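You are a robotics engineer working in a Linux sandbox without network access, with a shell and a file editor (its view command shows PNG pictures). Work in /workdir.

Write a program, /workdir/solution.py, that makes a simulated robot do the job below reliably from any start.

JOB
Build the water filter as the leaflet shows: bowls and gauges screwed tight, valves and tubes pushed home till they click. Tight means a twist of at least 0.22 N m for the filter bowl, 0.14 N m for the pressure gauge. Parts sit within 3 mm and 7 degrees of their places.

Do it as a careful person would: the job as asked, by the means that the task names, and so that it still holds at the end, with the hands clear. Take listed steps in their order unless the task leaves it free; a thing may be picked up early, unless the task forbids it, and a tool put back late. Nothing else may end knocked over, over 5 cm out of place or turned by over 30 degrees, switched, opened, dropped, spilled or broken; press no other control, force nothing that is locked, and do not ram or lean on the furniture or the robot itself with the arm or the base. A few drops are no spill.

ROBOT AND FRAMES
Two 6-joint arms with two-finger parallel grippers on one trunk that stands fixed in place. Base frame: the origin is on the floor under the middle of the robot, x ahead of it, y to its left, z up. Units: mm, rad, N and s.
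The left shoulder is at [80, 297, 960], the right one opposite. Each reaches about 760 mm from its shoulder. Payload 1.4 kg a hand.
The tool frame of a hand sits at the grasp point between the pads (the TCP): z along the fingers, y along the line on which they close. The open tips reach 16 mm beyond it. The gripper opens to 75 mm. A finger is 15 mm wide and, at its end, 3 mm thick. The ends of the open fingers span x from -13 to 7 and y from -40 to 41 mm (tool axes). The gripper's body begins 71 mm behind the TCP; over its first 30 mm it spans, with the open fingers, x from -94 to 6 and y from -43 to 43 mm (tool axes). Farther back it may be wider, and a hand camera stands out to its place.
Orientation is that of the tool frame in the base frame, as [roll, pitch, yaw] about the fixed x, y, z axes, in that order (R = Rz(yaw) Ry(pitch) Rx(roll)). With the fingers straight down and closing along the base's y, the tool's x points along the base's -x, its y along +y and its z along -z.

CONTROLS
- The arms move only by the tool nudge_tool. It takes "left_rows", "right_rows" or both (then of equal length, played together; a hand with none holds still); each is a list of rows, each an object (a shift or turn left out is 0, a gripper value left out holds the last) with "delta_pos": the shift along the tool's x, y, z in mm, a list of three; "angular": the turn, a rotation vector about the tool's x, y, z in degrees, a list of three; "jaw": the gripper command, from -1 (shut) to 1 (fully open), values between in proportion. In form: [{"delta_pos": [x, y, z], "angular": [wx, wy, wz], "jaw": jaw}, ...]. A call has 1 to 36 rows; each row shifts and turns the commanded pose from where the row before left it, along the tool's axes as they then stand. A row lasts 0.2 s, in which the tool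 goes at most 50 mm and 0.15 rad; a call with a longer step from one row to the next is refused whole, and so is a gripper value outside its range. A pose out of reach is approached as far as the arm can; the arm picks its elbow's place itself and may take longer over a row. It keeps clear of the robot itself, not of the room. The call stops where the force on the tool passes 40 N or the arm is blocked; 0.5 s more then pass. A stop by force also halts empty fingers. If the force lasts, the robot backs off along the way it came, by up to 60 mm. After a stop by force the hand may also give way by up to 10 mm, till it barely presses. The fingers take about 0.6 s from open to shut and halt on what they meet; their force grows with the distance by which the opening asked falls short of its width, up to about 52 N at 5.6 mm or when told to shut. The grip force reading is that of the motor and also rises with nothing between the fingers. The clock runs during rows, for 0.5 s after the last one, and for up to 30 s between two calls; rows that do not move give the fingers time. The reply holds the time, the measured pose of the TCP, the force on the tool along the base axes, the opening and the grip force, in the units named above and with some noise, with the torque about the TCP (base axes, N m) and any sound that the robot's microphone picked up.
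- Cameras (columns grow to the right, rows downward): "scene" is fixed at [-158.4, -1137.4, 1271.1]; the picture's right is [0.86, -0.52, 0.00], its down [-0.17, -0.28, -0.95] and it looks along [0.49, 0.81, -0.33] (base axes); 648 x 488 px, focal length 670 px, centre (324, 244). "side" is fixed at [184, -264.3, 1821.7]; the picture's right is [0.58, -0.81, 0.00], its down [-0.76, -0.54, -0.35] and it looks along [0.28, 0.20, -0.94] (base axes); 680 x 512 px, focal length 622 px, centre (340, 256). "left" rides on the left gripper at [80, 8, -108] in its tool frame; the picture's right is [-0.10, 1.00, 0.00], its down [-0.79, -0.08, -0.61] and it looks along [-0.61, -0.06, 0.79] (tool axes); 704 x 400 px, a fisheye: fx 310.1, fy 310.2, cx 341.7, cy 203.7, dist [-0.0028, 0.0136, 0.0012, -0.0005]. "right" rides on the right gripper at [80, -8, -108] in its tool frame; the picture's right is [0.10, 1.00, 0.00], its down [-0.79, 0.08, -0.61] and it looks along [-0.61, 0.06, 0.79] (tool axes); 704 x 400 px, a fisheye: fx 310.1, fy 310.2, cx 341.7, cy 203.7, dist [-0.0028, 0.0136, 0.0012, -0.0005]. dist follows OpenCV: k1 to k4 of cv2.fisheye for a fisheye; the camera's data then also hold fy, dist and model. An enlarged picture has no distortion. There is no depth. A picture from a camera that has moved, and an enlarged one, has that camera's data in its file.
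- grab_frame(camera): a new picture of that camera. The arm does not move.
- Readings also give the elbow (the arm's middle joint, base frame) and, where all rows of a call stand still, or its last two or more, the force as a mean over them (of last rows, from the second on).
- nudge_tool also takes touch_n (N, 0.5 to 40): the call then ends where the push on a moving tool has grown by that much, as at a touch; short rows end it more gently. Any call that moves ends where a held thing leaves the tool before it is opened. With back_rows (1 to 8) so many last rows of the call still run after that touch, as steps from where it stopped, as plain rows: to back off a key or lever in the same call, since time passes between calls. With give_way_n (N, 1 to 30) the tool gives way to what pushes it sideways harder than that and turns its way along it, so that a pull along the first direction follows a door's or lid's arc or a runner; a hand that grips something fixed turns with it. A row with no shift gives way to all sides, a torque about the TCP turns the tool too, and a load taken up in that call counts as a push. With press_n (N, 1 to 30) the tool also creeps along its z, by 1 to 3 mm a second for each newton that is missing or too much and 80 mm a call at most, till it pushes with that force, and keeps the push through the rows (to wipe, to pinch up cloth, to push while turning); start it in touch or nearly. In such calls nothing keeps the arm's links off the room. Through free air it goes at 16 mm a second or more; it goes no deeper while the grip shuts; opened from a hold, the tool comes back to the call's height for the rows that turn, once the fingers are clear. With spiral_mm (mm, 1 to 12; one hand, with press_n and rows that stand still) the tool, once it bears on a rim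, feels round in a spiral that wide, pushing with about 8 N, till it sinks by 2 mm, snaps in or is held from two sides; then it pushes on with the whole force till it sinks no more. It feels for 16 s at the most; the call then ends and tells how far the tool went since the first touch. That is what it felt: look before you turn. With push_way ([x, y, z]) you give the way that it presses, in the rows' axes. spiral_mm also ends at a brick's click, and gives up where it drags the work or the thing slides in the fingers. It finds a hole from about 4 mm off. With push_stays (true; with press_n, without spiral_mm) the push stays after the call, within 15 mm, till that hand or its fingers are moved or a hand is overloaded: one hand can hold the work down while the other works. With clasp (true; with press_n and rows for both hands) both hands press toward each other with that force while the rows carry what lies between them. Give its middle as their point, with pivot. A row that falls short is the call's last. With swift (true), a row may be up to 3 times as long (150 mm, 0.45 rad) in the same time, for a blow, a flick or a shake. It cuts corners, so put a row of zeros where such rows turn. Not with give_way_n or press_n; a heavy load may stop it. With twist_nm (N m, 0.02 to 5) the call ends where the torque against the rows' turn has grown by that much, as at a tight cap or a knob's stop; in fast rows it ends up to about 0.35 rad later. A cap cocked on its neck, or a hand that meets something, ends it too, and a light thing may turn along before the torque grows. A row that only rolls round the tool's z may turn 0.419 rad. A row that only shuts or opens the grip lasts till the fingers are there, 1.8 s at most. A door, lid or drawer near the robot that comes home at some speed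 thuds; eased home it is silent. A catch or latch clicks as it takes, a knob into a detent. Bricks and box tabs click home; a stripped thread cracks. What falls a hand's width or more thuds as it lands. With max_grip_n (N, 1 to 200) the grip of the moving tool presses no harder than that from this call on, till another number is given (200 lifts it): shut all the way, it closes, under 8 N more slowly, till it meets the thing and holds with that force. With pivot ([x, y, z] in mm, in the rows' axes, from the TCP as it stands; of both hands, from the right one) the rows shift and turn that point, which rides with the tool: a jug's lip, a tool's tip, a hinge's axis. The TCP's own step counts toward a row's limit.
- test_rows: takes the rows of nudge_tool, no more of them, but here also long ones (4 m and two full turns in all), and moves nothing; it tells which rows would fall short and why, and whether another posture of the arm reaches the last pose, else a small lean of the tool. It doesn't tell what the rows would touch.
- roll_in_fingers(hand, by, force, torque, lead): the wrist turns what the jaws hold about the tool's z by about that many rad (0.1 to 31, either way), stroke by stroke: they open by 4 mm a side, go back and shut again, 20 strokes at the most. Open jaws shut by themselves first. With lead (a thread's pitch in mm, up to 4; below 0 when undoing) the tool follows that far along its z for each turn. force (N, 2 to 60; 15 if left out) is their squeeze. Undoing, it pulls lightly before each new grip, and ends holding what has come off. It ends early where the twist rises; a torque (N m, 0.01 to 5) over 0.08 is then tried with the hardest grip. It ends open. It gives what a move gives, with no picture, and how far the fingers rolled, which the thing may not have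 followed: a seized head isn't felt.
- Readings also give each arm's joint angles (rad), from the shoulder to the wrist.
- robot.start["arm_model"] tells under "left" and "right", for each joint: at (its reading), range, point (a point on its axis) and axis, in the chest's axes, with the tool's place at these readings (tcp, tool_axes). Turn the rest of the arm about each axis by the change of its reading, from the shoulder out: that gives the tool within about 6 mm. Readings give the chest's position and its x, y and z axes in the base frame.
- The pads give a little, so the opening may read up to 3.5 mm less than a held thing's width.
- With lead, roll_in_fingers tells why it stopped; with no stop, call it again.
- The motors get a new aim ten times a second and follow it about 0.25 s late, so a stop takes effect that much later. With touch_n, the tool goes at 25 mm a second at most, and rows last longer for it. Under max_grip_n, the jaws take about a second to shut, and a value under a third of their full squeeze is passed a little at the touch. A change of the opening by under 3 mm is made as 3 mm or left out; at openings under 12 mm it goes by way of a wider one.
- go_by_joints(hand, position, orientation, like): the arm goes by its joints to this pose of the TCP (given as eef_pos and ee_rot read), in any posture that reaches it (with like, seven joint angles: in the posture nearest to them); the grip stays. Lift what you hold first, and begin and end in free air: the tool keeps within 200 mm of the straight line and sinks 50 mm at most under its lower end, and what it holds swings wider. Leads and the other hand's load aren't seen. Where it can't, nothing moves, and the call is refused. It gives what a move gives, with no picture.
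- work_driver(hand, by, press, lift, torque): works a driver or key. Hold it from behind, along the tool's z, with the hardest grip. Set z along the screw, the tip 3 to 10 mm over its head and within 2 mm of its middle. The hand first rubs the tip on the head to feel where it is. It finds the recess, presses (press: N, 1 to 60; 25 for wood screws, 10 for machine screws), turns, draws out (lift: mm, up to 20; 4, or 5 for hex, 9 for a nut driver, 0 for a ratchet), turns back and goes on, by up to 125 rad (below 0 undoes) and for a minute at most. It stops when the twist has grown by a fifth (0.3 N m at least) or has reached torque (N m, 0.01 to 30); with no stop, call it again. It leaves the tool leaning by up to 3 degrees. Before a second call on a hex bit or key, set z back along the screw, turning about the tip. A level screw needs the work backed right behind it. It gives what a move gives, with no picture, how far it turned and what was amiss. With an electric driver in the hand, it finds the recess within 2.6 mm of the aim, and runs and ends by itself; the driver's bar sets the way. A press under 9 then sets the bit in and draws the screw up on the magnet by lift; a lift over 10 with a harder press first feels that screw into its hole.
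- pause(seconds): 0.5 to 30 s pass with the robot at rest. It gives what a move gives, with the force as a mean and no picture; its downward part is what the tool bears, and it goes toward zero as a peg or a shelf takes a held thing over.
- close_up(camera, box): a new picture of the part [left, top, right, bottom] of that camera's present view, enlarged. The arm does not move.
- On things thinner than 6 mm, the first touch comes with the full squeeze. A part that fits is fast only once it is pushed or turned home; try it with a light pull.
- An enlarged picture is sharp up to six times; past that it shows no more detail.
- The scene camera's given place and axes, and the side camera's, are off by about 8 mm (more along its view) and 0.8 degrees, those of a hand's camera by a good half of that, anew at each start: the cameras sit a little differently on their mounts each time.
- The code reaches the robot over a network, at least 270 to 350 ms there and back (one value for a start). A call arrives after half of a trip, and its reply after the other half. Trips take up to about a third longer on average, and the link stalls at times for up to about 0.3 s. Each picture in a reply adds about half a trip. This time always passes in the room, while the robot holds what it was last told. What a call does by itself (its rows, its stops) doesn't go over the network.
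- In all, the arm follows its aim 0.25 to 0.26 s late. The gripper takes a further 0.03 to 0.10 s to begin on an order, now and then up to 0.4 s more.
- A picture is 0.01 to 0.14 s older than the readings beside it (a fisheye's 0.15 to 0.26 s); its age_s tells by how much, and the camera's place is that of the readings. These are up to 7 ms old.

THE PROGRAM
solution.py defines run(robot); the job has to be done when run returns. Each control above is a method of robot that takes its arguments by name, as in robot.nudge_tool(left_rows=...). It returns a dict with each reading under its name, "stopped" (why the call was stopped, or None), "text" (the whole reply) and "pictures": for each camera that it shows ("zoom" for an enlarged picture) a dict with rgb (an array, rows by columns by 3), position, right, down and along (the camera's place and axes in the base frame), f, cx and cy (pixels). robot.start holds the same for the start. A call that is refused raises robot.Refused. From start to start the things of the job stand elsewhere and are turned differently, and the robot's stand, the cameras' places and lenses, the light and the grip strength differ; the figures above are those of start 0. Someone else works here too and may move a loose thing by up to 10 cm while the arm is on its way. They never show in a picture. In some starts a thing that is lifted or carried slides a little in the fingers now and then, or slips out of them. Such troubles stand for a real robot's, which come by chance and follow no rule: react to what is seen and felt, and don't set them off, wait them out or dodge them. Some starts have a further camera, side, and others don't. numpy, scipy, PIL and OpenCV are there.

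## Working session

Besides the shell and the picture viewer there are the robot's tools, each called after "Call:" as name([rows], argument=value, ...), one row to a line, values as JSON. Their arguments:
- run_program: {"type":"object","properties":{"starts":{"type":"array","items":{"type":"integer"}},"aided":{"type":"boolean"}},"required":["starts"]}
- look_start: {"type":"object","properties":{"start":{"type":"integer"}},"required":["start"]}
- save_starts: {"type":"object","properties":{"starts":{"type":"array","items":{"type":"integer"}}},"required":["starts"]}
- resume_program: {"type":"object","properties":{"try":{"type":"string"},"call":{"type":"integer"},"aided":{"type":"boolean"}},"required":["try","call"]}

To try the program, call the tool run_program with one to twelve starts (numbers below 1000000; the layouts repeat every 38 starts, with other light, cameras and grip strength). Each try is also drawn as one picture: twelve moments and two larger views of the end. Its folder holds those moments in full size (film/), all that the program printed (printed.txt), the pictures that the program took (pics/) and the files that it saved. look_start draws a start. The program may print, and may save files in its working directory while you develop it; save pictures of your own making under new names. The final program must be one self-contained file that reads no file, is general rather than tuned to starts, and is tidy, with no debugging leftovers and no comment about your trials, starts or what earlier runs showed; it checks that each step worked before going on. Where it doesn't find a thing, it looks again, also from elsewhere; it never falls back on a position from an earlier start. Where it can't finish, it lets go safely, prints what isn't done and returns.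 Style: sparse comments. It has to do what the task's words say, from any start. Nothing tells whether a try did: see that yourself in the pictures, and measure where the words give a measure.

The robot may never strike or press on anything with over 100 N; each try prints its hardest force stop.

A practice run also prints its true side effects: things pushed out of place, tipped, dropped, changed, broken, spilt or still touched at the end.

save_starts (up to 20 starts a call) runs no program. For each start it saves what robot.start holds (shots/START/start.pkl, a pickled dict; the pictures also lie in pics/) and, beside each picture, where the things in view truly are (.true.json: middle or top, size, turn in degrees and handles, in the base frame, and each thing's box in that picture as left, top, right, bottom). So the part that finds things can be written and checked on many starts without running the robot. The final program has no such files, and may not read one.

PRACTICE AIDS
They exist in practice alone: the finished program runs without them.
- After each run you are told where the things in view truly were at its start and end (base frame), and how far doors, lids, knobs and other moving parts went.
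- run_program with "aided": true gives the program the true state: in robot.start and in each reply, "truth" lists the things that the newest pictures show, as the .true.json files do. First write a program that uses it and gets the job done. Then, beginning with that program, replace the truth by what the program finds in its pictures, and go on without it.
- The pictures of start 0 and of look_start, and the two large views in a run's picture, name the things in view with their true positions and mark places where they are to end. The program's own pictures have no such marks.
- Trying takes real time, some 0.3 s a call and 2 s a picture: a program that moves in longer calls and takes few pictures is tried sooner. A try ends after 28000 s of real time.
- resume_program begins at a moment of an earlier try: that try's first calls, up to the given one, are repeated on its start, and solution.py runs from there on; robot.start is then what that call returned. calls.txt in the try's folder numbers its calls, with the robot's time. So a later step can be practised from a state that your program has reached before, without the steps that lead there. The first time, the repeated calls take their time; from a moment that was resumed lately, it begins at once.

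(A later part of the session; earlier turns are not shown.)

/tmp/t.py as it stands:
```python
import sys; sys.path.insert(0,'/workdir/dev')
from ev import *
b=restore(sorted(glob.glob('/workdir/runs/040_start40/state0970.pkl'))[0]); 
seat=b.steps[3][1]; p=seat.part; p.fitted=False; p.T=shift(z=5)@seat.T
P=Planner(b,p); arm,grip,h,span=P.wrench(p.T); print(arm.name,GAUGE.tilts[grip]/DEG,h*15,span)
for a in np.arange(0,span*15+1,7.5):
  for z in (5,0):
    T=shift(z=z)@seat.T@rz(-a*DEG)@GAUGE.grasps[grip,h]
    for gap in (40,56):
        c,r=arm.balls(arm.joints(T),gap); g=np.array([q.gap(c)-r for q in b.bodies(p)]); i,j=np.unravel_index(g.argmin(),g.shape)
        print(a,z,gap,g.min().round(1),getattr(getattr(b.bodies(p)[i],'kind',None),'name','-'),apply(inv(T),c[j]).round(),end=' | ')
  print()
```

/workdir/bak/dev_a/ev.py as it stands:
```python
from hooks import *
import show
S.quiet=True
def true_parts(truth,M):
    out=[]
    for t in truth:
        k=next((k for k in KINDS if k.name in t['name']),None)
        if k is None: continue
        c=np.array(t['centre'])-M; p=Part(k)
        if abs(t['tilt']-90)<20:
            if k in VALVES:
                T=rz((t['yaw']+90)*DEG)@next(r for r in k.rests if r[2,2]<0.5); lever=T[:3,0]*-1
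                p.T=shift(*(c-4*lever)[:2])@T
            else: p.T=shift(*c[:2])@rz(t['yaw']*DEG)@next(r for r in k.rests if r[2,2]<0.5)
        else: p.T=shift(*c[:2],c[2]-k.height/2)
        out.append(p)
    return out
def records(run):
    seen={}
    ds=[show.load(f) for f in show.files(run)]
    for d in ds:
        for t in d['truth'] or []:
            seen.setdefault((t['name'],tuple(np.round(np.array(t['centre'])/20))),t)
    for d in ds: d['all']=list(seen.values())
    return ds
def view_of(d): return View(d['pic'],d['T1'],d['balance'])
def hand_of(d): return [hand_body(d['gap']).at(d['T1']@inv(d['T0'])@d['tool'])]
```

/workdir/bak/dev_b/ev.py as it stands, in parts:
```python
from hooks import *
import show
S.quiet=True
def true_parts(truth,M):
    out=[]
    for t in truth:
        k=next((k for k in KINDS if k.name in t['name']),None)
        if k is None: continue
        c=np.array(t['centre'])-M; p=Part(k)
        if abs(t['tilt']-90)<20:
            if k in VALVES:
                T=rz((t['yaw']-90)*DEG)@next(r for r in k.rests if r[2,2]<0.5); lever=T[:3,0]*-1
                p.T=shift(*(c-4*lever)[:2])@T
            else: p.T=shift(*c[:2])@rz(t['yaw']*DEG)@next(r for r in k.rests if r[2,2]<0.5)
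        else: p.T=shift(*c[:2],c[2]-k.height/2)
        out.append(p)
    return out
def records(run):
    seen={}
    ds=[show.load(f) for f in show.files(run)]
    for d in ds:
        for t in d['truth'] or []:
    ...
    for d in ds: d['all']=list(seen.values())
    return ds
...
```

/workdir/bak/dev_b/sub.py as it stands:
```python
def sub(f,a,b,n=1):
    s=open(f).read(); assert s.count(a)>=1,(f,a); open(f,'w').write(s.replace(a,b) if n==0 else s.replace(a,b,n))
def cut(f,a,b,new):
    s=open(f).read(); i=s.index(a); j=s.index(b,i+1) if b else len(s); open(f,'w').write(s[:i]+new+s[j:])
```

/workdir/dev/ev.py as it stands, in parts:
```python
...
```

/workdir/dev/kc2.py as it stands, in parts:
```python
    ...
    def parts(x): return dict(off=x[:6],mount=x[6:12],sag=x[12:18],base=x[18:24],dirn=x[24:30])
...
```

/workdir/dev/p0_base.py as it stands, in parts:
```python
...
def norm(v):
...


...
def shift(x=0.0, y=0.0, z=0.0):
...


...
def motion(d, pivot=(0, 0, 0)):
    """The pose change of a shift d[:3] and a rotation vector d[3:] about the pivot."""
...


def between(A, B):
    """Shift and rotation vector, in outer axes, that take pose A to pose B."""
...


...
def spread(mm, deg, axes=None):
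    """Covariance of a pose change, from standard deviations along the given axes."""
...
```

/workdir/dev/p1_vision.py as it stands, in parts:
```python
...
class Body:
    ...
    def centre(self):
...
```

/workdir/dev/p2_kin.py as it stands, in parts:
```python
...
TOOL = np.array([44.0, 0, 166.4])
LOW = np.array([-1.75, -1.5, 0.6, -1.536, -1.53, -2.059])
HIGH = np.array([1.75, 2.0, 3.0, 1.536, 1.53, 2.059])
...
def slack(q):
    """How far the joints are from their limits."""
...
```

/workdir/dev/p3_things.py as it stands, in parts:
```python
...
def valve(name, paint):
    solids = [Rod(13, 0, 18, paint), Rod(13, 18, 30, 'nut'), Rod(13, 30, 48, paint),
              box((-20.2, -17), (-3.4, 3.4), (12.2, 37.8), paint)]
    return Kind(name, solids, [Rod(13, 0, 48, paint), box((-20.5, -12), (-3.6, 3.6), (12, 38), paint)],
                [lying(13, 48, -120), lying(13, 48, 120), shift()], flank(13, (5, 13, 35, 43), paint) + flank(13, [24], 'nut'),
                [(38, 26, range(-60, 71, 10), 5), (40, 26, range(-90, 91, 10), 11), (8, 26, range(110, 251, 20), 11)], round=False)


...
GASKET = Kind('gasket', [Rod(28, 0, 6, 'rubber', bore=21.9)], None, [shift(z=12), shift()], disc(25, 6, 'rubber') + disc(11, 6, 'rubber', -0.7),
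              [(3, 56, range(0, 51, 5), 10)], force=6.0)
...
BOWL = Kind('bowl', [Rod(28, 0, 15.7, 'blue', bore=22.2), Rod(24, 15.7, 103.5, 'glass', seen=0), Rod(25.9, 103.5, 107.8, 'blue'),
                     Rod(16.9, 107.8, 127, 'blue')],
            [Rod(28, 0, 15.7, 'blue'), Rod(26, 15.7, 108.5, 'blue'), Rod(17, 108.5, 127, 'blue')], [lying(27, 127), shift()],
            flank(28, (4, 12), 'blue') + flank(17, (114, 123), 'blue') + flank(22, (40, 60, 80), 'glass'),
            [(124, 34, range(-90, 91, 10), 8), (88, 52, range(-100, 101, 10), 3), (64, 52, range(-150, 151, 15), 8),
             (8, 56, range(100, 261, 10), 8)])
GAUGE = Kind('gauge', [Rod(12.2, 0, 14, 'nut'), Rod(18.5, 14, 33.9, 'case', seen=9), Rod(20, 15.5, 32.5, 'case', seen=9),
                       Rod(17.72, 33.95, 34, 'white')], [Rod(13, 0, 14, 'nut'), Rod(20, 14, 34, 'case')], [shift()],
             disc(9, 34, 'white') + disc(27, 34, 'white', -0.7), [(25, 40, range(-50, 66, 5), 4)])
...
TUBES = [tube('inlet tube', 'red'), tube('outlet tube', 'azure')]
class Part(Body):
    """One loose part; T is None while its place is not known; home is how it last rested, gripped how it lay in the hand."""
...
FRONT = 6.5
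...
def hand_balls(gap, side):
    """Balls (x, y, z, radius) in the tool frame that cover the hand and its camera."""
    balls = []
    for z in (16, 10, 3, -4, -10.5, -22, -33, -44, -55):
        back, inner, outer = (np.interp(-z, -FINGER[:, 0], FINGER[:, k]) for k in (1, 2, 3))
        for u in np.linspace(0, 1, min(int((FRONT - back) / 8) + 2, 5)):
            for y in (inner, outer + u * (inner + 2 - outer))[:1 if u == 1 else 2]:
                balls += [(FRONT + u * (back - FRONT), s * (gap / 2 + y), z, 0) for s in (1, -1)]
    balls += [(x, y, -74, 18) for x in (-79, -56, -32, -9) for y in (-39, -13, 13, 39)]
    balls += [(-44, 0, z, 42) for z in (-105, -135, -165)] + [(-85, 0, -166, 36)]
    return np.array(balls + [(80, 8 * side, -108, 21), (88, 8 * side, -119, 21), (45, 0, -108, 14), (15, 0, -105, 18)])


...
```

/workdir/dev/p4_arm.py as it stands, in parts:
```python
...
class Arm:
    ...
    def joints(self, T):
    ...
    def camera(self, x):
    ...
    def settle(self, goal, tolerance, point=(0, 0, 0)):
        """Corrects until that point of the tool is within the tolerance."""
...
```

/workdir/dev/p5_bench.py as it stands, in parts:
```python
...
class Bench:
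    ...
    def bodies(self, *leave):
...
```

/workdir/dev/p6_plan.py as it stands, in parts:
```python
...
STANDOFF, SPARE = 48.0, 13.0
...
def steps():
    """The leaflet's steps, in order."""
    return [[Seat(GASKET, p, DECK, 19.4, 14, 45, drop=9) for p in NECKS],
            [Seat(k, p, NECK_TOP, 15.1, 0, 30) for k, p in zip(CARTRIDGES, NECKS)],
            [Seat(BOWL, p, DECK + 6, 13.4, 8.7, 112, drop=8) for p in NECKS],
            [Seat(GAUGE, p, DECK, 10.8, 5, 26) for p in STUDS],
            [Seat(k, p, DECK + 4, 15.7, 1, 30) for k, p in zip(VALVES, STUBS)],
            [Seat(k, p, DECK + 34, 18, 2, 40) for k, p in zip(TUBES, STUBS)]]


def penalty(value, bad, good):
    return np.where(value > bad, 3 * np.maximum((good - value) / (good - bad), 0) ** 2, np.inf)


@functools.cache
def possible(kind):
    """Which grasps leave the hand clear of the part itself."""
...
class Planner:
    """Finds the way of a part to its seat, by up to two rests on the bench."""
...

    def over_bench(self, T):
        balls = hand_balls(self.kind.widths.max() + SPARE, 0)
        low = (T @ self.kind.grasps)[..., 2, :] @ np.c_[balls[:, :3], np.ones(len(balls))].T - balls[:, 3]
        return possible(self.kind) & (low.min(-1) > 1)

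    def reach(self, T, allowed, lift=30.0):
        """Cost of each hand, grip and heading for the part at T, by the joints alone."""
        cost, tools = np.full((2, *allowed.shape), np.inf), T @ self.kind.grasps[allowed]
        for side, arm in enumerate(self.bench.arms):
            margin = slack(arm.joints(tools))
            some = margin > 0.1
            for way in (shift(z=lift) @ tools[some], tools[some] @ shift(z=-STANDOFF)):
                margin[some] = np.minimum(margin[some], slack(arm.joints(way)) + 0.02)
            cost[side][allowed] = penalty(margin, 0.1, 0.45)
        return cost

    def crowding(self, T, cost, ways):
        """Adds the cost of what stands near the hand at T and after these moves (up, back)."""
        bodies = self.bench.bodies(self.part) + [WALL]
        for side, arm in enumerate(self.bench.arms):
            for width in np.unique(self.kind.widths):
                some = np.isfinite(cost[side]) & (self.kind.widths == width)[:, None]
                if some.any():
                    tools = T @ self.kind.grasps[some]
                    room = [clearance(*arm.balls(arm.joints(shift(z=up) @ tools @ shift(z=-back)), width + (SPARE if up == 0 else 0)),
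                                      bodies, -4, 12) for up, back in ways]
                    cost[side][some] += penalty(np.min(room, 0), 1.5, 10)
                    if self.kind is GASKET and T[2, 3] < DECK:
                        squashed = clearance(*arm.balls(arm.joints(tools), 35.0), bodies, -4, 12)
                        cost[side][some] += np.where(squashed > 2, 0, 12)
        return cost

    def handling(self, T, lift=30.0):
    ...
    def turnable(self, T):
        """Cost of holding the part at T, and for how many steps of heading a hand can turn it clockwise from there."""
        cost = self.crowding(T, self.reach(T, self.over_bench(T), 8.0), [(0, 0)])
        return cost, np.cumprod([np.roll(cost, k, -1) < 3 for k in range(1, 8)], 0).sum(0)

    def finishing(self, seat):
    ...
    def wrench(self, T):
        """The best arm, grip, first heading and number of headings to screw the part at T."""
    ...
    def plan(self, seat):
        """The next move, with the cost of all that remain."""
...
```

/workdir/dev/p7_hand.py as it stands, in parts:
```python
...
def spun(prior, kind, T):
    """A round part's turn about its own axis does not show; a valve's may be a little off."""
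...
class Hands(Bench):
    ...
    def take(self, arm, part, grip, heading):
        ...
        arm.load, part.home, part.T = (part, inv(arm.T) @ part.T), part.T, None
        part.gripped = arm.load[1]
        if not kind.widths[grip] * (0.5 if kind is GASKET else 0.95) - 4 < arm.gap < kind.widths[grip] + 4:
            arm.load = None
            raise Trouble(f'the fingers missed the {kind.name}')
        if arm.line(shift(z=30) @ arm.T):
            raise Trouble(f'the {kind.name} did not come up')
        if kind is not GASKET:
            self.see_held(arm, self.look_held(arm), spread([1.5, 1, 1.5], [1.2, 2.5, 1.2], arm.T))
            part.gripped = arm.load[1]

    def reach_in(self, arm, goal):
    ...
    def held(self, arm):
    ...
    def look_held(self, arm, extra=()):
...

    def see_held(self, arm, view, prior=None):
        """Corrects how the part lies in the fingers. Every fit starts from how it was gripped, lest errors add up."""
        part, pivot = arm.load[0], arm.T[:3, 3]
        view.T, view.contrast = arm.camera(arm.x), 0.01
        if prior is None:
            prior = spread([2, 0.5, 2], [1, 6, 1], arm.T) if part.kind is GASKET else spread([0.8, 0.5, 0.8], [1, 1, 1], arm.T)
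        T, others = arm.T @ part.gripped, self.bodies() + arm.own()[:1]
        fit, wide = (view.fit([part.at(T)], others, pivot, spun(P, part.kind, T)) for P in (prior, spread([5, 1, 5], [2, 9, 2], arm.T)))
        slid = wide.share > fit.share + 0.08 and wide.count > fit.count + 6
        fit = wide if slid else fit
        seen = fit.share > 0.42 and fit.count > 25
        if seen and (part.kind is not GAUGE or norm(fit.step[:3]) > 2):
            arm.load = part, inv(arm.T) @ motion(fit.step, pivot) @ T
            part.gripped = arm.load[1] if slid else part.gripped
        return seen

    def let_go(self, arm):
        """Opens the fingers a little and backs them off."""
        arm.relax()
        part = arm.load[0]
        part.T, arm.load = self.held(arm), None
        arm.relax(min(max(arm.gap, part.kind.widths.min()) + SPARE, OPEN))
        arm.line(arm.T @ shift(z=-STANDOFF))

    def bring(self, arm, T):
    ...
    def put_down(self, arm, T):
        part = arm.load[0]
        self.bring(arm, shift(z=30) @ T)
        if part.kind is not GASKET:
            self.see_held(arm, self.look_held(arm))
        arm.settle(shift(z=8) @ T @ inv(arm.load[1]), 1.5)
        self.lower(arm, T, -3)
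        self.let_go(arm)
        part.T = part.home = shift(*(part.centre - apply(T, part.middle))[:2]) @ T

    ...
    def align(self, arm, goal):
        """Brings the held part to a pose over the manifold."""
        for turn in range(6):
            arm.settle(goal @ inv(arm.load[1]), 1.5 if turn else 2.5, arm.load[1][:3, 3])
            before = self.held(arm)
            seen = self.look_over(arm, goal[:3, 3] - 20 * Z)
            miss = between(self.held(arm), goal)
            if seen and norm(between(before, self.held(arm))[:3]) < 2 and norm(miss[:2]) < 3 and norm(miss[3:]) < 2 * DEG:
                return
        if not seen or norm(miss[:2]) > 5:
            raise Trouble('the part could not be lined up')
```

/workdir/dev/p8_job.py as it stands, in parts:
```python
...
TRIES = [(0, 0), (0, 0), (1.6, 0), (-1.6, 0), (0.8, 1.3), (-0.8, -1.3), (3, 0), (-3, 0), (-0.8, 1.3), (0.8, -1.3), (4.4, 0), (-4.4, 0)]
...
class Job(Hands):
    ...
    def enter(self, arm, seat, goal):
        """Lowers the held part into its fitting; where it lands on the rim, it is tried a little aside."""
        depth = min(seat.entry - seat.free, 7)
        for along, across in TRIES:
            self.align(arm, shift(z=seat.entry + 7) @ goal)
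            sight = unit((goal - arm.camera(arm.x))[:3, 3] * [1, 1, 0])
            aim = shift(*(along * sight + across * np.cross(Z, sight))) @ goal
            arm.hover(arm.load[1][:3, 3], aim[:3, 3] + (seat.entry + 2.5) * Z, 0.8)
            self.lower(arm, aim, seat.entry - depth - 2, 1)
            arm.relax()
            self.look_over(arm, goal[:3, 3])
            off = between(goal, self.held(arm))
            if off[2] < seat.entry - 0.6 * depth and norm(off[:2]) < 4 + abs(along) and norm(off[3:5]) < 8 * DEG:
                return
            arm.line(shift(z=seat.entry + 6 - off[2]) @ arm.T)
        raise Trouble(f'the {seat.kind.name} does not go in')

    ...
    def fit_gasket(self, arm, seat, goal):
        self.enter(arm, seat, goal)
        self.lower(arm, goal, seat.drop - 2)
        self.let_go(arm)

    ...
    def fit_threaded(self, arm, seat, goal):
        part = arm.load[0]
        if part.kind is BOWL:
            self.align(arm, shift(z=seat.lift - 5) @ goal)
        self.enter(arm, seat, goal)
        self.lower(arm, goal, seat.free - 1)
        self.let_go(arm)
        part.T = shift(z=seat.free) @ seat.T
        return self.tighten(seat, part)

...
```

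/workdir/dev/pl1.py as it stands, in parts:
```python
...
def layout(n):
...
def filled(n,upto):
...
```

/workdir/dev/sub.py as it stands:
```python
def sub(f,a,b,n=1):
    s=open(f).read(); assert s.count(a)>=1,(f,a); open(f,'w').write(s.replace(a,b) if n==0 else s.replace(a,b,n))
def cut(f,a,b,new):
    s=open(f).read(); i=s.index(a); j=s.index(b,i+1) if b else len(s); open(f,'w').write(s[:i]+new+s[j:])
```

View /tmp/m.png

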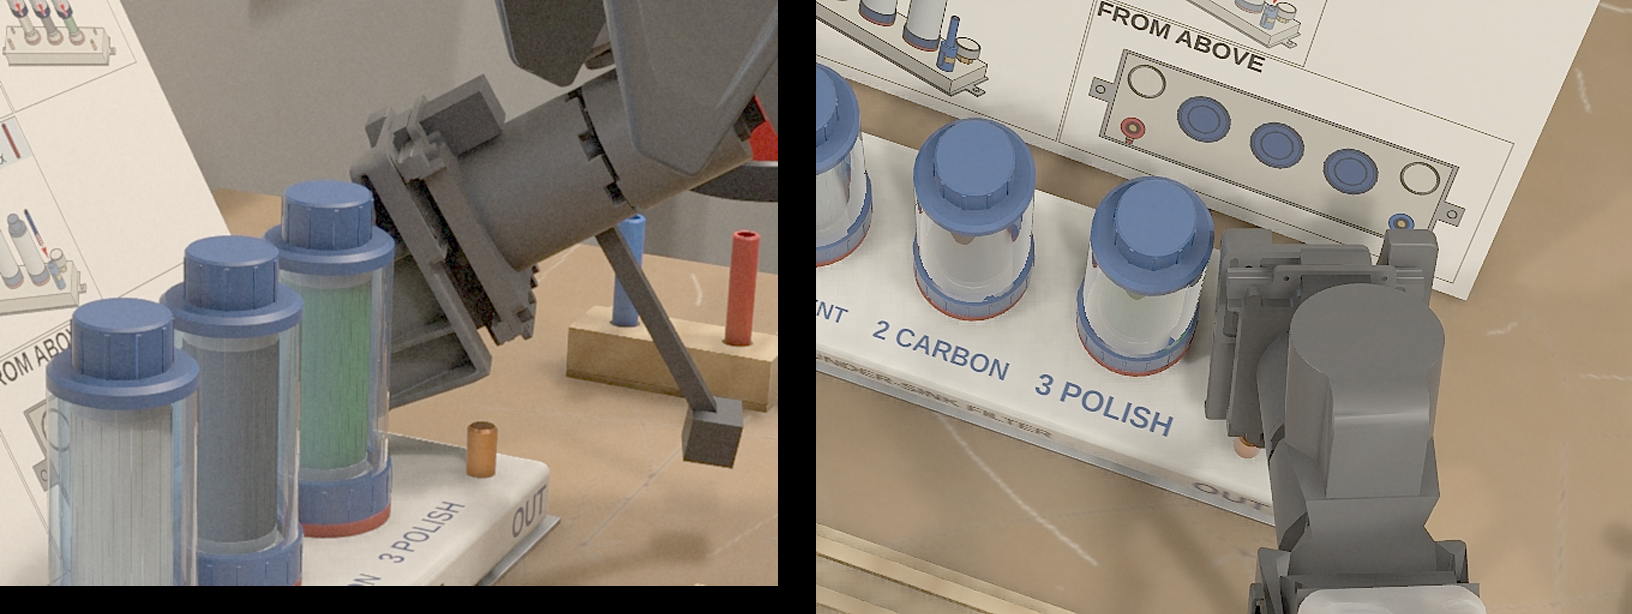

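```bash
cd /workdir/dev; python3 - <<'E'
from sub import *
sub('p3_things.py',"""    balls += [(x, y, -74, 18) for x in (-79, -56, -32, -9) for y in (-39, -13, 13, 39)]
""","""    balls += [(x, s * (gap / 2 + 25), z, 1) for x in np.linspace(-95, FRONT, 9) for z in (-56, -68) for s in (1, -1)]
    balls += [(x, y, -74, 18) for x in (-79, -56, -32, -9) for y in (-36, -12, 12, 36)]
""")
sub('p6_plan.py',"np.roll(cost, k, -1) < 3 for k","np.roll(cost, k, -1) < 1.5 for k")
f='p7_hand.py'
cut(f,"    def see_held","    def let_go",'''    def see_held(self, arm, view, prior=None):
        """Corrects how the part lies in the fingers. Every fit starts from how it was gripped, lest errors add up."""
        part, pivot = arm.load[0], arm.T[:3, 3]
        view.T, view.contrast = arm.camera(arm.x), 0.01
        if prior is None:
            prior = spread([2, 0.5, 2], [1, 6, 1], arm.T) if part.kind is GASKET else spread([0.8, 0.5, 0.8], [1, 1, 1], arm.T)
        T = arm.T @ part.gripped
        fit = view.fit([part.at(T)], self.bodies() + arm.own()[:1], pivot, spun(prior, part.kind, T))
        if fit.share < 0.42 or fit.count < 20:
            return 0.0
        if part.kind is not GAUGE or norm(fit.step[:3]) > 2:
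            arm.load = part, inv(arm.T) @ motion(fit.step, pivot) @ T
        return fit.share

    def measure_grip(self, arm):
        """Finds out, where the held part shows all round, whether it has slid."""
        part, view = arm.load[0], self.look_held(arm)
        close = self.see_held(arm, view, None if part.kind is GASKET else spread([1.5, 1, 1.5], [1.2, 2.5, 1.2], arm.T))
        load = arm.load
        if close > 0.9 or self.see_held(arm, view, spread([5, 1, 5], [2, 9, 2], arm.T)) < close + 0.1:
            arm.load = load
        part.gripped = arm.load[1]

''')
sub(f,"""            self.see_held(arm, self.look_held(arm), spread([1.5, 1, 1.5], [1.2, 2.5, 1.2], arm.T))
            part.gripped = arm.load[1]
""","            self.measure_grip(arm)\n")
sub(f,"""        if part.kind is not GASKET:
            self.see_held(arm, self.look_held(arm))
""","""        self.measure_grip(arm)
""")
sub(f,"""            miss = between(self.held(arm), goal)
""","""            if not seen:
                self.measure_grip(arm)
            miss = between(self.held(arm), goal)
""")
f='p8_job.py'
sub(f,"""        for along, across in TRIES:
            self.align(""","""        for k, (along, across) in enumerate(TRIES):
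            if k % 4 == 0:
                arm.settle(shift(z=seat.lift) @ goal @ inv(arm.load[1]), 4.0)
                self.measure_grip(arm)
                if seat.kind is BOWL:
                    self.align(arm, shift(z=seat.lift - 5) @ goal)
            self.align(""")
sub(f,"""        if part.kind is BOWL:
            self.align(arm, shift(z=seat.lift - 5) @ goal)
        self.enter(""","        self.enter(")
sub('p6_plan.py',"DECK + 34, 18, 2, 40)","DECK + 34, 18, 2, 48)")
sub('p6_plan.py',"DECK + 4, 15.7, 1, 30)","DECK + 4, 15.7, 1, 35)")
E
sed -i 's/state0970.pkl/state0970.pkl/' /tmp/t.py; python3 /tmp/t.py | cut -c1-170 | sed -n '1p;8,14p'; cat > /tmp/t2.py <<'E'
import sys; sys.path.insert(0,'/workdir/dev')
from pl1 import *
b,ss=filled(2,11); seat=ss[11]; p=next(p for p in b.parts if p.kind is seat.kind); P=Planner(b,p)
print(p.T.round(2)); s=P.handling(p.T); e=P.finishing(seat); print(np.isfinite(s).sum(),np.isfinite(e).sum())
k=p.kind
for nm,c in (('start',s),('end',e)):
    for side,g,h in np.argwhere(np.isfinite(c))[:400:12]: print(nm,side,k.levels[g],round(k.tilts[g]/DEG),h*15,c[side,g,h].round(1))
E
python3 /tmp/t2.py
```

```text
right 55.0 90 4
45.0 5 40 15.3 bowl [-95.  45. -56.] | 45.0 5 56 12.0 bowl [ 0. 30. 16.] | 45.0 0 40 12.7 - [ 6. 23. 16.] | 45.0 0 56 10.0 bowl [-95.  53. -56.] | 
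52.5 5 40 11.9 bowl [-95.  45. -56.] | 52.5 5 56 8.1 bowl [-95.  53. -56.] | 52.5 0 40 9.5 bowl [-95.  45. -56.] | 52.5 0 56 4.6 bowl [-95.  53. -56.] | 
60.0 5 40 8.5 bowl [-70.  45. -56.] | 60.0 5 56 4.1 bowl [-82.  53. -56.] | 60.0 0 40 6.4 bowl [-70.  45. -56.] | 60.0 0 56 1.5 bowl [-95.  53. -56.] | 
[[  -0.86   -0.49   -0.16 -198.67]
 [   0.14    0.08   -0.99  216.25]
 [   0.5    -0.87    0.     13.  ]
 [   0.      0.      0.      1.  ]]
10 82
start 0 40.0 -90 315 0.9
end 0 38.0 0 45 2.6
end 0 38.0 40 330 3.2
end 0 38.0 60 345 5.4
end 0 40.0 20 0 4.5
end 0 40.0 40 30 3.2
end 0 40.0 60 0 5.3
end 1 38.0 60 0 7.5
```

```bash
cd /workdir/dev; cat > /tmp/t2.py <<'E'
import sys; sys.path.insert(0,'/workdir/dev')
from pl1 import *
b,ss=filled(2,11); seat=ss[11]; p=next(p for p in b.parts if p.kind is seat.kind); P=Planner(b,p)
k=p.kind; ob=P.over_bench(p.T); s=P.handling(p.T); up=P.over_bench(shift())
for g,h in np.argwhere(ob):
    T=p.T@k.grasps[g,h]; a=b.arms[0]; q=a.joints(T)
    if k.levels[g]>20: print(k.levels[g],round(k.tilts[g]/DEG),h*15,'up ok' if up[g,h] else '-',s[0,g,h].round(1),q.round(2),slack(q).round(2))
E
python3 /tmp/t2.py
```

```text
40.0 -90 315 - 0.9 [-0.18  0.21  2.67 -0.01  0.    1.59] 0.33
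40.0 -80 315 - 1.5 [-0.32  0.2   2.65  0.06  0.21  1.73] 0.33
40.0 -70 300 - 1.8 [-0.41  0.38  2.32  0.53  0.34  1.84] 0.22
40.0 70 135 - 0.8 [-0.75  0.49  2.38  0.26  0.43 -0.93] 0.62
40.0 80 135 - 0.6 [-0.67  0.36  2.5   0.13  0.28 -1.06] 0.5
40.0 90 135 - 0.6 [-0.56  0.27  2.59  0.04  0.1  -1.18] 0.41
```

```bash
cd /workdir/dev; python3 - <<'E'
from sub import *
sub('p3_things.py',"(40, 26, range(-90, 91, 10), 11)","(42, 26, [*range(-60, 71, 5), -90, 90], 11)")
E
cat > pl6.py <<'E'
from pl1 import *
import multiprocessing,hooks
def plan_all(b,tag,verbose=False):
    out=[]
    for seat in sum(steps(),[]):
        ps=sorted((p for p in b.parts if p.kind is seat.kind and not p.fitted),key=lambda p:norm(p.centre-seat.T[:3,3]))
        if not ps: p=Part(seat.kind); p.T=seat.T; p.fitted=True; b.parts.append(p); continue
        for p in ps:
            t=time.time(); T0=p.T; line=f'{tag} {seat.kind.name[:12]:12s} {p.centre[:2].round()} yaw {np.arctan2(p.T[1,2],p.T[0,2])/DEG:.0f}'; c=None; n=0
            try:
                for n in range(1,5):
                    m=Planner(b,p).plan(seat); c=c or m.cost
                    line+=f' | c{m.cost:.0f} {m.arm.name[0]} h{p.kind.levels[m.grip]:.0f} t{p.kind.tilts[m.grip]/DEG:.0f} {m.take*15}>{m.put*15} '+('' if m.last else f'{m.goal[:2,3].round()}{"L" if abs(m.goal[2,2])<.5 else ""}')
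                    if m.last: break
                    p.T=m.goal
                if p.kind in (BOWL,GAUGE):
                    p.T=shift(z=seat.free)@seat.T; a,g,h,s=Planner(b,p).wrench(p.T); line+=f' W {a.name[0]} t{p.kind.tilts[g]/DEG:.0f} {h*15} x{s}'
                break
            except Trouble as e: line+=' FAIL'; c=99; p.T=T0
        out.append((c,n,seat.kind.name,line+f' {time.time()-t:.1f}s')); p.T=seat.T; p.fitted=True
    return out
def real(n): return plan_all(layout(n),f'L{n}')
if __name__=='__main__':
    hooks.S.out=open('/dev/null','w')
    res=sum(multiprocessing.Pool(2).map(real,range(12)),[])
    for c,n,k,l in res:
        if c>float(sys.argv[1]) or len(sys.argv)>2 and sys.argv[2] in k: print(l)
    print('moves',sum(r[1] for r in res)/12)
E
time OMP_NUM_THREADS=1 python3 pl6.py 9; python3 - <<'E'
from pl1 import *
for n in range(12):
    b=layout(n); print(n,b.M[:2],len(b.parts),' '.join(f"{p.kind.name[0]}{(p.centre+b.M)[:2].round().astype(int).tolist()}" for p in b.parts if p.kind not in [GASKET]+TUBES).replace(', ',','))
E
```

```text
L0 gasket       [-150.   88.] yaw 0 | c17 l h3 t30 270>315  0.4s
L0 gasket       [-150.    0.] yaw 0 | c17 r h3 t35 90>30  0.4s
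L0 bowl         [ 195. -317.] yaw 51 FAIL 0.4s
L0 outlet valve [ -86. -453.] yaw 45 | c11 r h8 t110 120>120 [-210. -401.]L | c6 r h42 t55 120>120 [ -20. -280.] | c3 r h42 t25 45>45  2.6s
L1 gasket       [-150.    0.] yaw 0 | c17 l h3 t25 270>330  0.4s
L1 gasket       [-150.  -88.] yaw 0 | c17 l h3 t35 270>330  0.4s
L1 outlet valve [ -72. -128.] yaw -92 | c14 r h42 t-90 315>315 [ -96. -459.]L | c6 r h42 t55 120>120 [ -60. -280.] | c3 r h42 t25 45>45  5.3s
L4 bowl         [ 191. -320.] yaw -85 FAIL 0.6s
L4 outlet valve [ -81. -197.] yaw -68 | c10 r h8 t130 120>120 [-108.  296.]L | c6 l h42 t55 120>120 [-140.  220.] | c3 r h42 t25 330>330  3.0s
L5 gasket       [-150.   88.] yaw 0 | c16 l h3 t25 285>345  0.4s
L5 gasket       [-150.    0.] yaw 0 | c17 l h3 t30 285>330  0.4s
L5 gasket       [-150.  -88.] yaw 0 | c17 r h3 t30 90>30  0.4s
L5 outlet valve [  84. -430.] yaw -60 | c11 r h8 t130 120>120 [-210. -401.]L | c6 r h42 t60 120>120 [ -60. -280.] | c3 r h42 t25 45>45  3.4s
L6 gasket       [-150.   88.] yaw 0 | c17 r h3 t35 75>30  0.4s
L6 bowl         [ 127. -288.] yaw -93 FAIL 0.5s
L7 gasket       [-150.   88.] yaw 0 | c17 r h3 t30 90>30  0.4s
L8 gasket       [-150.   88.] yaw 0 | c17 r h3 t30 105>15  0.5s
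L8 gasket       [-150.    0.] yaw 0 | c17 r h3 t25 75>0  0.4s
L8 outlet valve [-185. -367.] yaw -3 | c11 r h8 t110 120>120 [-210. -301.]L | c6 r h42 t60 120>120 [ -20. -280.] | c3 r h42 t25 45>45  2.4s
L9 gasket       [-150.   88.] yaw 0 | c17 l h3 t25 300>345  0.5s
L9 gasket       [-150.    0.] yaw 0 | c17 l h3 t30 255>330  0.5s
L9 gasket       [-150.  -88.] yaw 0 | c17 r h3 t30 90>30  0.4s
L9 bowl         [ 123. -317.] yaw 64 | c19 r h8 t250 165>150 [  89. -535.]L | c13 r h64 t-90 165>150 [ 121. -444.]L | c5 r h124 t90 345>0  W l t50 30 x7 1.3s
L9 bowl         [ -16. -252.] yaw -24 | c11 r h64 t90 15>30 [ 153. -425.]L | c4 r h124 t70 15>0  W l t60 30 x7 1.0s
L9 outlet valve [-85. -77.] yaw 97 FAIL 1.5s
L10 gasket       [-150.   88.] yaw 0 | c17 l h3 t30 285>330  0.4s
L10 gasket       [-150.    0.] yaw 0 | c17 r h3 t35 75>30  0.5s
L11 gasket       [-150.   88.] yaw 0 | c9 l h3 t15 90>345  0.3s
L11 gasket       [-150.    0.] yaw 0 | c17 l h3 t35 285>0  0.4s
L11 gasket       [-150.  -88.] yaw 0 | c17 r h3 t35 90>30  0.5s
L11 outlet valve [ -19. -267.] yaw -76 | c11 r h8 t110 120>120 [-198. -456.]L | c6 r h42 t60 120>120 [ -60. -280.] | c3 r h42 t25 45>45  9.6s
moves 19.166666666666668
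0 [565. -15.] 15 s[530,405] c[364,328] p[474,238] b[760,-332] b[371,-457] b[430,-338] g[401,182] i[573,280] g[632,356] o[479,-468]
1 [565.  85.] 15 s[430,405] c[368,260] p[519,492] b[367,-351] b[440,-164] b[692,-198] g[446,270] i[372,487] g[567,399] o[493,-43]
2 [515.  35.] 15 s[658,301] c[500,386] p[377,223] b[351,-218] b[393,-430] b[632,-298] g[578,433] i[319,226] g[550,298] o[332,-410]
3 [515. -15.] 15 s[477,387] c[409,202] p[301,312] b[362,-470] b[325,-341] b[540,-248] g[551,189] i[323,212] g[356,412] o[367,-208]
4 [ 515. -115.] 15 s[496,327] c[438,226] p[572,187] b[302,-347] b[706,-435] b[546,-388] g[479,121] i[352,73] g[307,192] o[434,-312]
5 [565.  35.] 15 s[544,292] c[439,212] p[445,320] b[394,-355] b[559,-237] b[487,-391] g[552,487] i[460,389] g[634,335] o[649,-395]
6 [ 565. -115.] 15 s[694,180] c[599,138] p[481,-16] b[443,-388] b[692,-403] b[338,-292] g[490,104] i[539,205] g[414,172] o[411,-528]
7 [ 565. -115.] 15 s[410,288] c[524,335] p[490,143] b[553,-558] b[732,-458] b[409,-324] g[664,250] i[421,52] g[323,221] o[397,-511]
8 [ 565. -115.] 15 s[749,152] c[486,-98] p[403,251] b[375,-311] b[500,-367] b[646,-377] g[451,47] i[325,226] g[544,333] o[380,-482]
9 [565.  35.] 15 s[547,271] c[418,222] p[664,442] b[549,-217] b[688,-282] b[400,-421] g[584,375] i[709,322] g[449,359] o[480,-42]
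10 [565. -15.] 15 s[467,189] c[438,269] p[508,269] b[676,-310] b[416,-200] b[544,-308] g[602,305] i[573,466] g[736,283] o[385,-306]
11 [565.  85.] 15 s[384,332] c[480,68] p[424,265] b[584,-352] b[337,-303] b[703,-225] g[429,437] i[530,376] g[470,356] o[546,-182]
real	1m9.940s
user	1m56.229s
sys	0m1.858s
```

```bash
cd /workdir/dev; python3 - <<'E'
from sub import *
sub('p2_kin.py',"-1.5, 0.6, -1.536","-1.5, 0.33, -1.536")
f='p6_plan.py'
cut(f,"def penalty","@functools.cache",'''def penalty(margin, least, poor, good):
    """What a small margin costs: little down to a poor one, then steeply more."""
    want = np.maximum((good - margin) / (good - poor), 0)
    return np.where(margin > least, 3 * want ** 2 + 25 * np.maximum(want - 1, 0), np.inf)


''')
cut(f,"    def over_bench","    def crowding",'''    def over_bench(self, T):
        free, up = possible(self.kind).copy(), (T @ self.kind.grasps)[..., 2, :]
        for width in np.unique(self.kind.widths):
            balls, some = hand_balls(width + SPARE, 0), self.kind.widths == width
            free[some] &= (up[some] @ np.c_[balls[:, :3], np.ones(len(balls))].T - balls[:, 3]).min(-1) > 0.5
        return free

    def reach(self, T, allowed, lift=30.0):
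        """Cost of each hand, grip and heading for the part at T, by the joints alone. A straight arm aims badly."""
        cost, tools = np.full((2, *allowed.shape), np.inf), T @ self.kind.grasps[allowed]
        for side, arm in enumerate(self.bench.arms):
            q = arm.joints(tools)
            margin = np.minimum(slack(q), q[:, 2] - (0.6 if T[2, 3] > DECK - 1 else 0.45))
            some = margin > 0.03
            for way in (shift(z=lift) @ tools[some], tools[some] @ shift(z=-STANDOFF)):
                margin[some] = np.minimum(margin[some], slack(arm.joints(way)) + 0.02)
            cost[side][allowed] = penalty(margin, 0.03, 0.1, 0.45)
        return cost

''')
sub(f,"penalty(np.min(room, 0), 1.5, 10)","penalty(np.min(room, 0), -1.5, 1.5, 10)")
E
time OMP_NUM_THREADS=1 python3 pl6.py 9 | grep -v gasket
```

```text
L0 bowl         [ 195. -317.] yaw 51 | c17 r h8 t240 150>210 [-213.  320.]L | c4 l h88 t80 300>0  W r t60 75 x7 1.1s
L0 outlet valve [ -86. -453.] yaw 45 | c11 r h8 t110 120>120 [-210. -401.]L | c6 r h42 t55 120>120 [ -20. -280.] | c3 r h42 t25 45>45  3.0s
L1 outlet valve [ -72. -128.] yaw -92 | c10 r h42 t55 135>135 [ -60. -280.] | c3 r h42 t25 45>45  1.8s
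L4 bowl         [ 191. -320.] yaw -85 | c12 r h64 t-90 210>210 [ 153. -325.]L | c3 r h124 t60 30>0  W r t30 60 x7 1.3s
L4 outlet valve [ -81. -197.] yaw -68 | c10 r h8 t130 120>120 [-108.  296.]L | c6 l h42 t55 120>120 [-140.  220.] | c3 r h42 t20 330>330  2.5s
L5 outlet valve [  84. -430.] yaw -60 | c10 r h8 t130 120>120 [-210. -401.]L | c6 r h42 t60 120>120 [ -60. -280.] | c3 r h42 t25 45>45  3.3s
L8 outlet valve [-185. -367.] yaw -3 | c11 r h8 t110 120>120 [-210. -301.]L | c6 r h42 t60 120>120 [ -20. -280.] | c3 r h42 t25 45>45  2.8s
L9 bowl         [ 123. -317.] yaw 64 | c10 r h64 t135 345>30 [ 121. -416.]L | c5 r h124 t90 0>0  W l t60 30 x7 1.0s
L9 outlet valve [-85. -77.] yaw 97 | c14 l h42 t-45 300>300 [-220.  -80.] | c3 r h42 t25 45>45  2.4s
L11 outlet valve [ -19. -267.] yaw -76 | c13 r h42 t-55 300>300 [-180. -430.] | c3 r h42 t25 45>45  7.5s
moves 19.0
real	1m6.081s
user	1m53.487s
sys	0m1.375s
```

```bash
cd /workdir; ls; ls dev; wc -l dev/p[0-8]*.py; cat solution.py; ls runs | tail -20; df -h /workdir | tail -1
```

```text
__pycache__
bak
dev
lm.py
mont.py
pics
runs
shots
solution.py
start0
tab.py
__pycache__
a1.py
ba0.py
ba1.py
ba2.py
c1.py
cams006.pkl
dv.py
e1.py
e2.py
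e3.py
ev.py
f1.py
f2.py
f3.py
f4.py
g3.py
g4.py
g5.py
geo.py
gm.py
gm2.py
gm3.py
gm4.py
hooks.py
k1.py
kc.py
kc2.py
kc_fn.py
kin0.py
lg.sh
p0_base.py
p1_vision.py
p2_kin.py
p3_things.py
p4_arm.py
p5_bench.py
p6_plan.py
p7_hand.py
p8_job.py
pl1.py
pl2.py
pl3.py
pl4.py
pl5.py
pl6.py
q1.py
r1.py
r2.py
rec.py
show.py
sub.py
sv.py
sv2.py
sv3.py
sv4.py
v1.py
v2.py
wb.py
yaws.py
  103 dev/p0_base.py
  342 dev/p1_vision.py
   55 dev/p2_kin.py
  152 dev/p3_things.py
  229 dev/p4_arm.py
  322 dev/p5_bench.py
  176 dev/p6_plan.py
  133 dev/p7_hand.py
  205 dev/p8_job.py
 1717 total
import sys
sys.path.insert(0,'/workdir/dev')
from hooks import *
def run(robot):
    b=resume(robot,'/workdir/runs/040_start40/state0800.pkl'); S.quiet=True
    arm=b.arms[1]; seat=b.steps[3][1]; S.active=part=arm.load[0]
    goal=seat.T@rz(np.arctan2(*b.held(arm)[1::-1,0]))
    old=Arm.play
    def play(a,*x,**k):
        r=old(a,*x,**k); T=a.T; say('play',len(x[0]),T[:3,3].round(1),'head %.0f'%(np.arctan2(T[1,2],T[0,2])/DEG),rel(a),'room %.1f'%clearance(*a.balls(a.q[None]),b.bodies(part),-10)[0]); return r
    Arm.play=play
    try:
        b.enter(arm,seat,goal); b.lower(arm,goal,4); b.let_go(arm); part.T=shift(z=5)@seat.T
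        arm, grip, heading, span = Planner(b, part).wrench(part.T)
        grasp = part.kind.grasps[grip, heading]
        b.travel(arm, arm.joints(part.T @ grasp @ shift(z=-STANDOFF)), part.kind.widths[grip] + SPARE + 2)
        b.fix(arm, b.look_seat(arm, part), part.centre)
        b.reach_in(arm, part.T @ grasp)
        n=[0]; tw=Arm.twist
        def twist(a,*x):
            n[0]+=1
            if n[0]==5:
                for cam in ('scene','side'):
                    try:
                        p=robot.start['pictures'].get(cam) or robot.grab_frame(camera=cam)['pictures'][cam]
                        uv=View(p,camT(p)).pixel(seat.T[None,:3,3]+S.M+[-30,20,70])[0]
                        robot.close_up(camera=cam,box=[int(uv[0]-70),int(uv[1]-70),int(uv[0]+70),int(uv[1]+70)])
                    except Exception as e: say(e)
                raise Trouble('enough')
            return tw(a,*x)
        Arm.twist=twist
        b.screw(arm, seat, part, grasp, span)
    except Trouble as t: say(t)
    finally: flush()
026_start41
027_start41
028_start41
029_start39
029_start40
029_start41
030_start40
031_start40
032_start40
032_start41
033_start40
033_start41
034_start41
035_start40
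036_start40
037_start41
038_start40
039_start40
040_start40
041_start40
/dev/vda        252G  3.5G   78G   5% /
```

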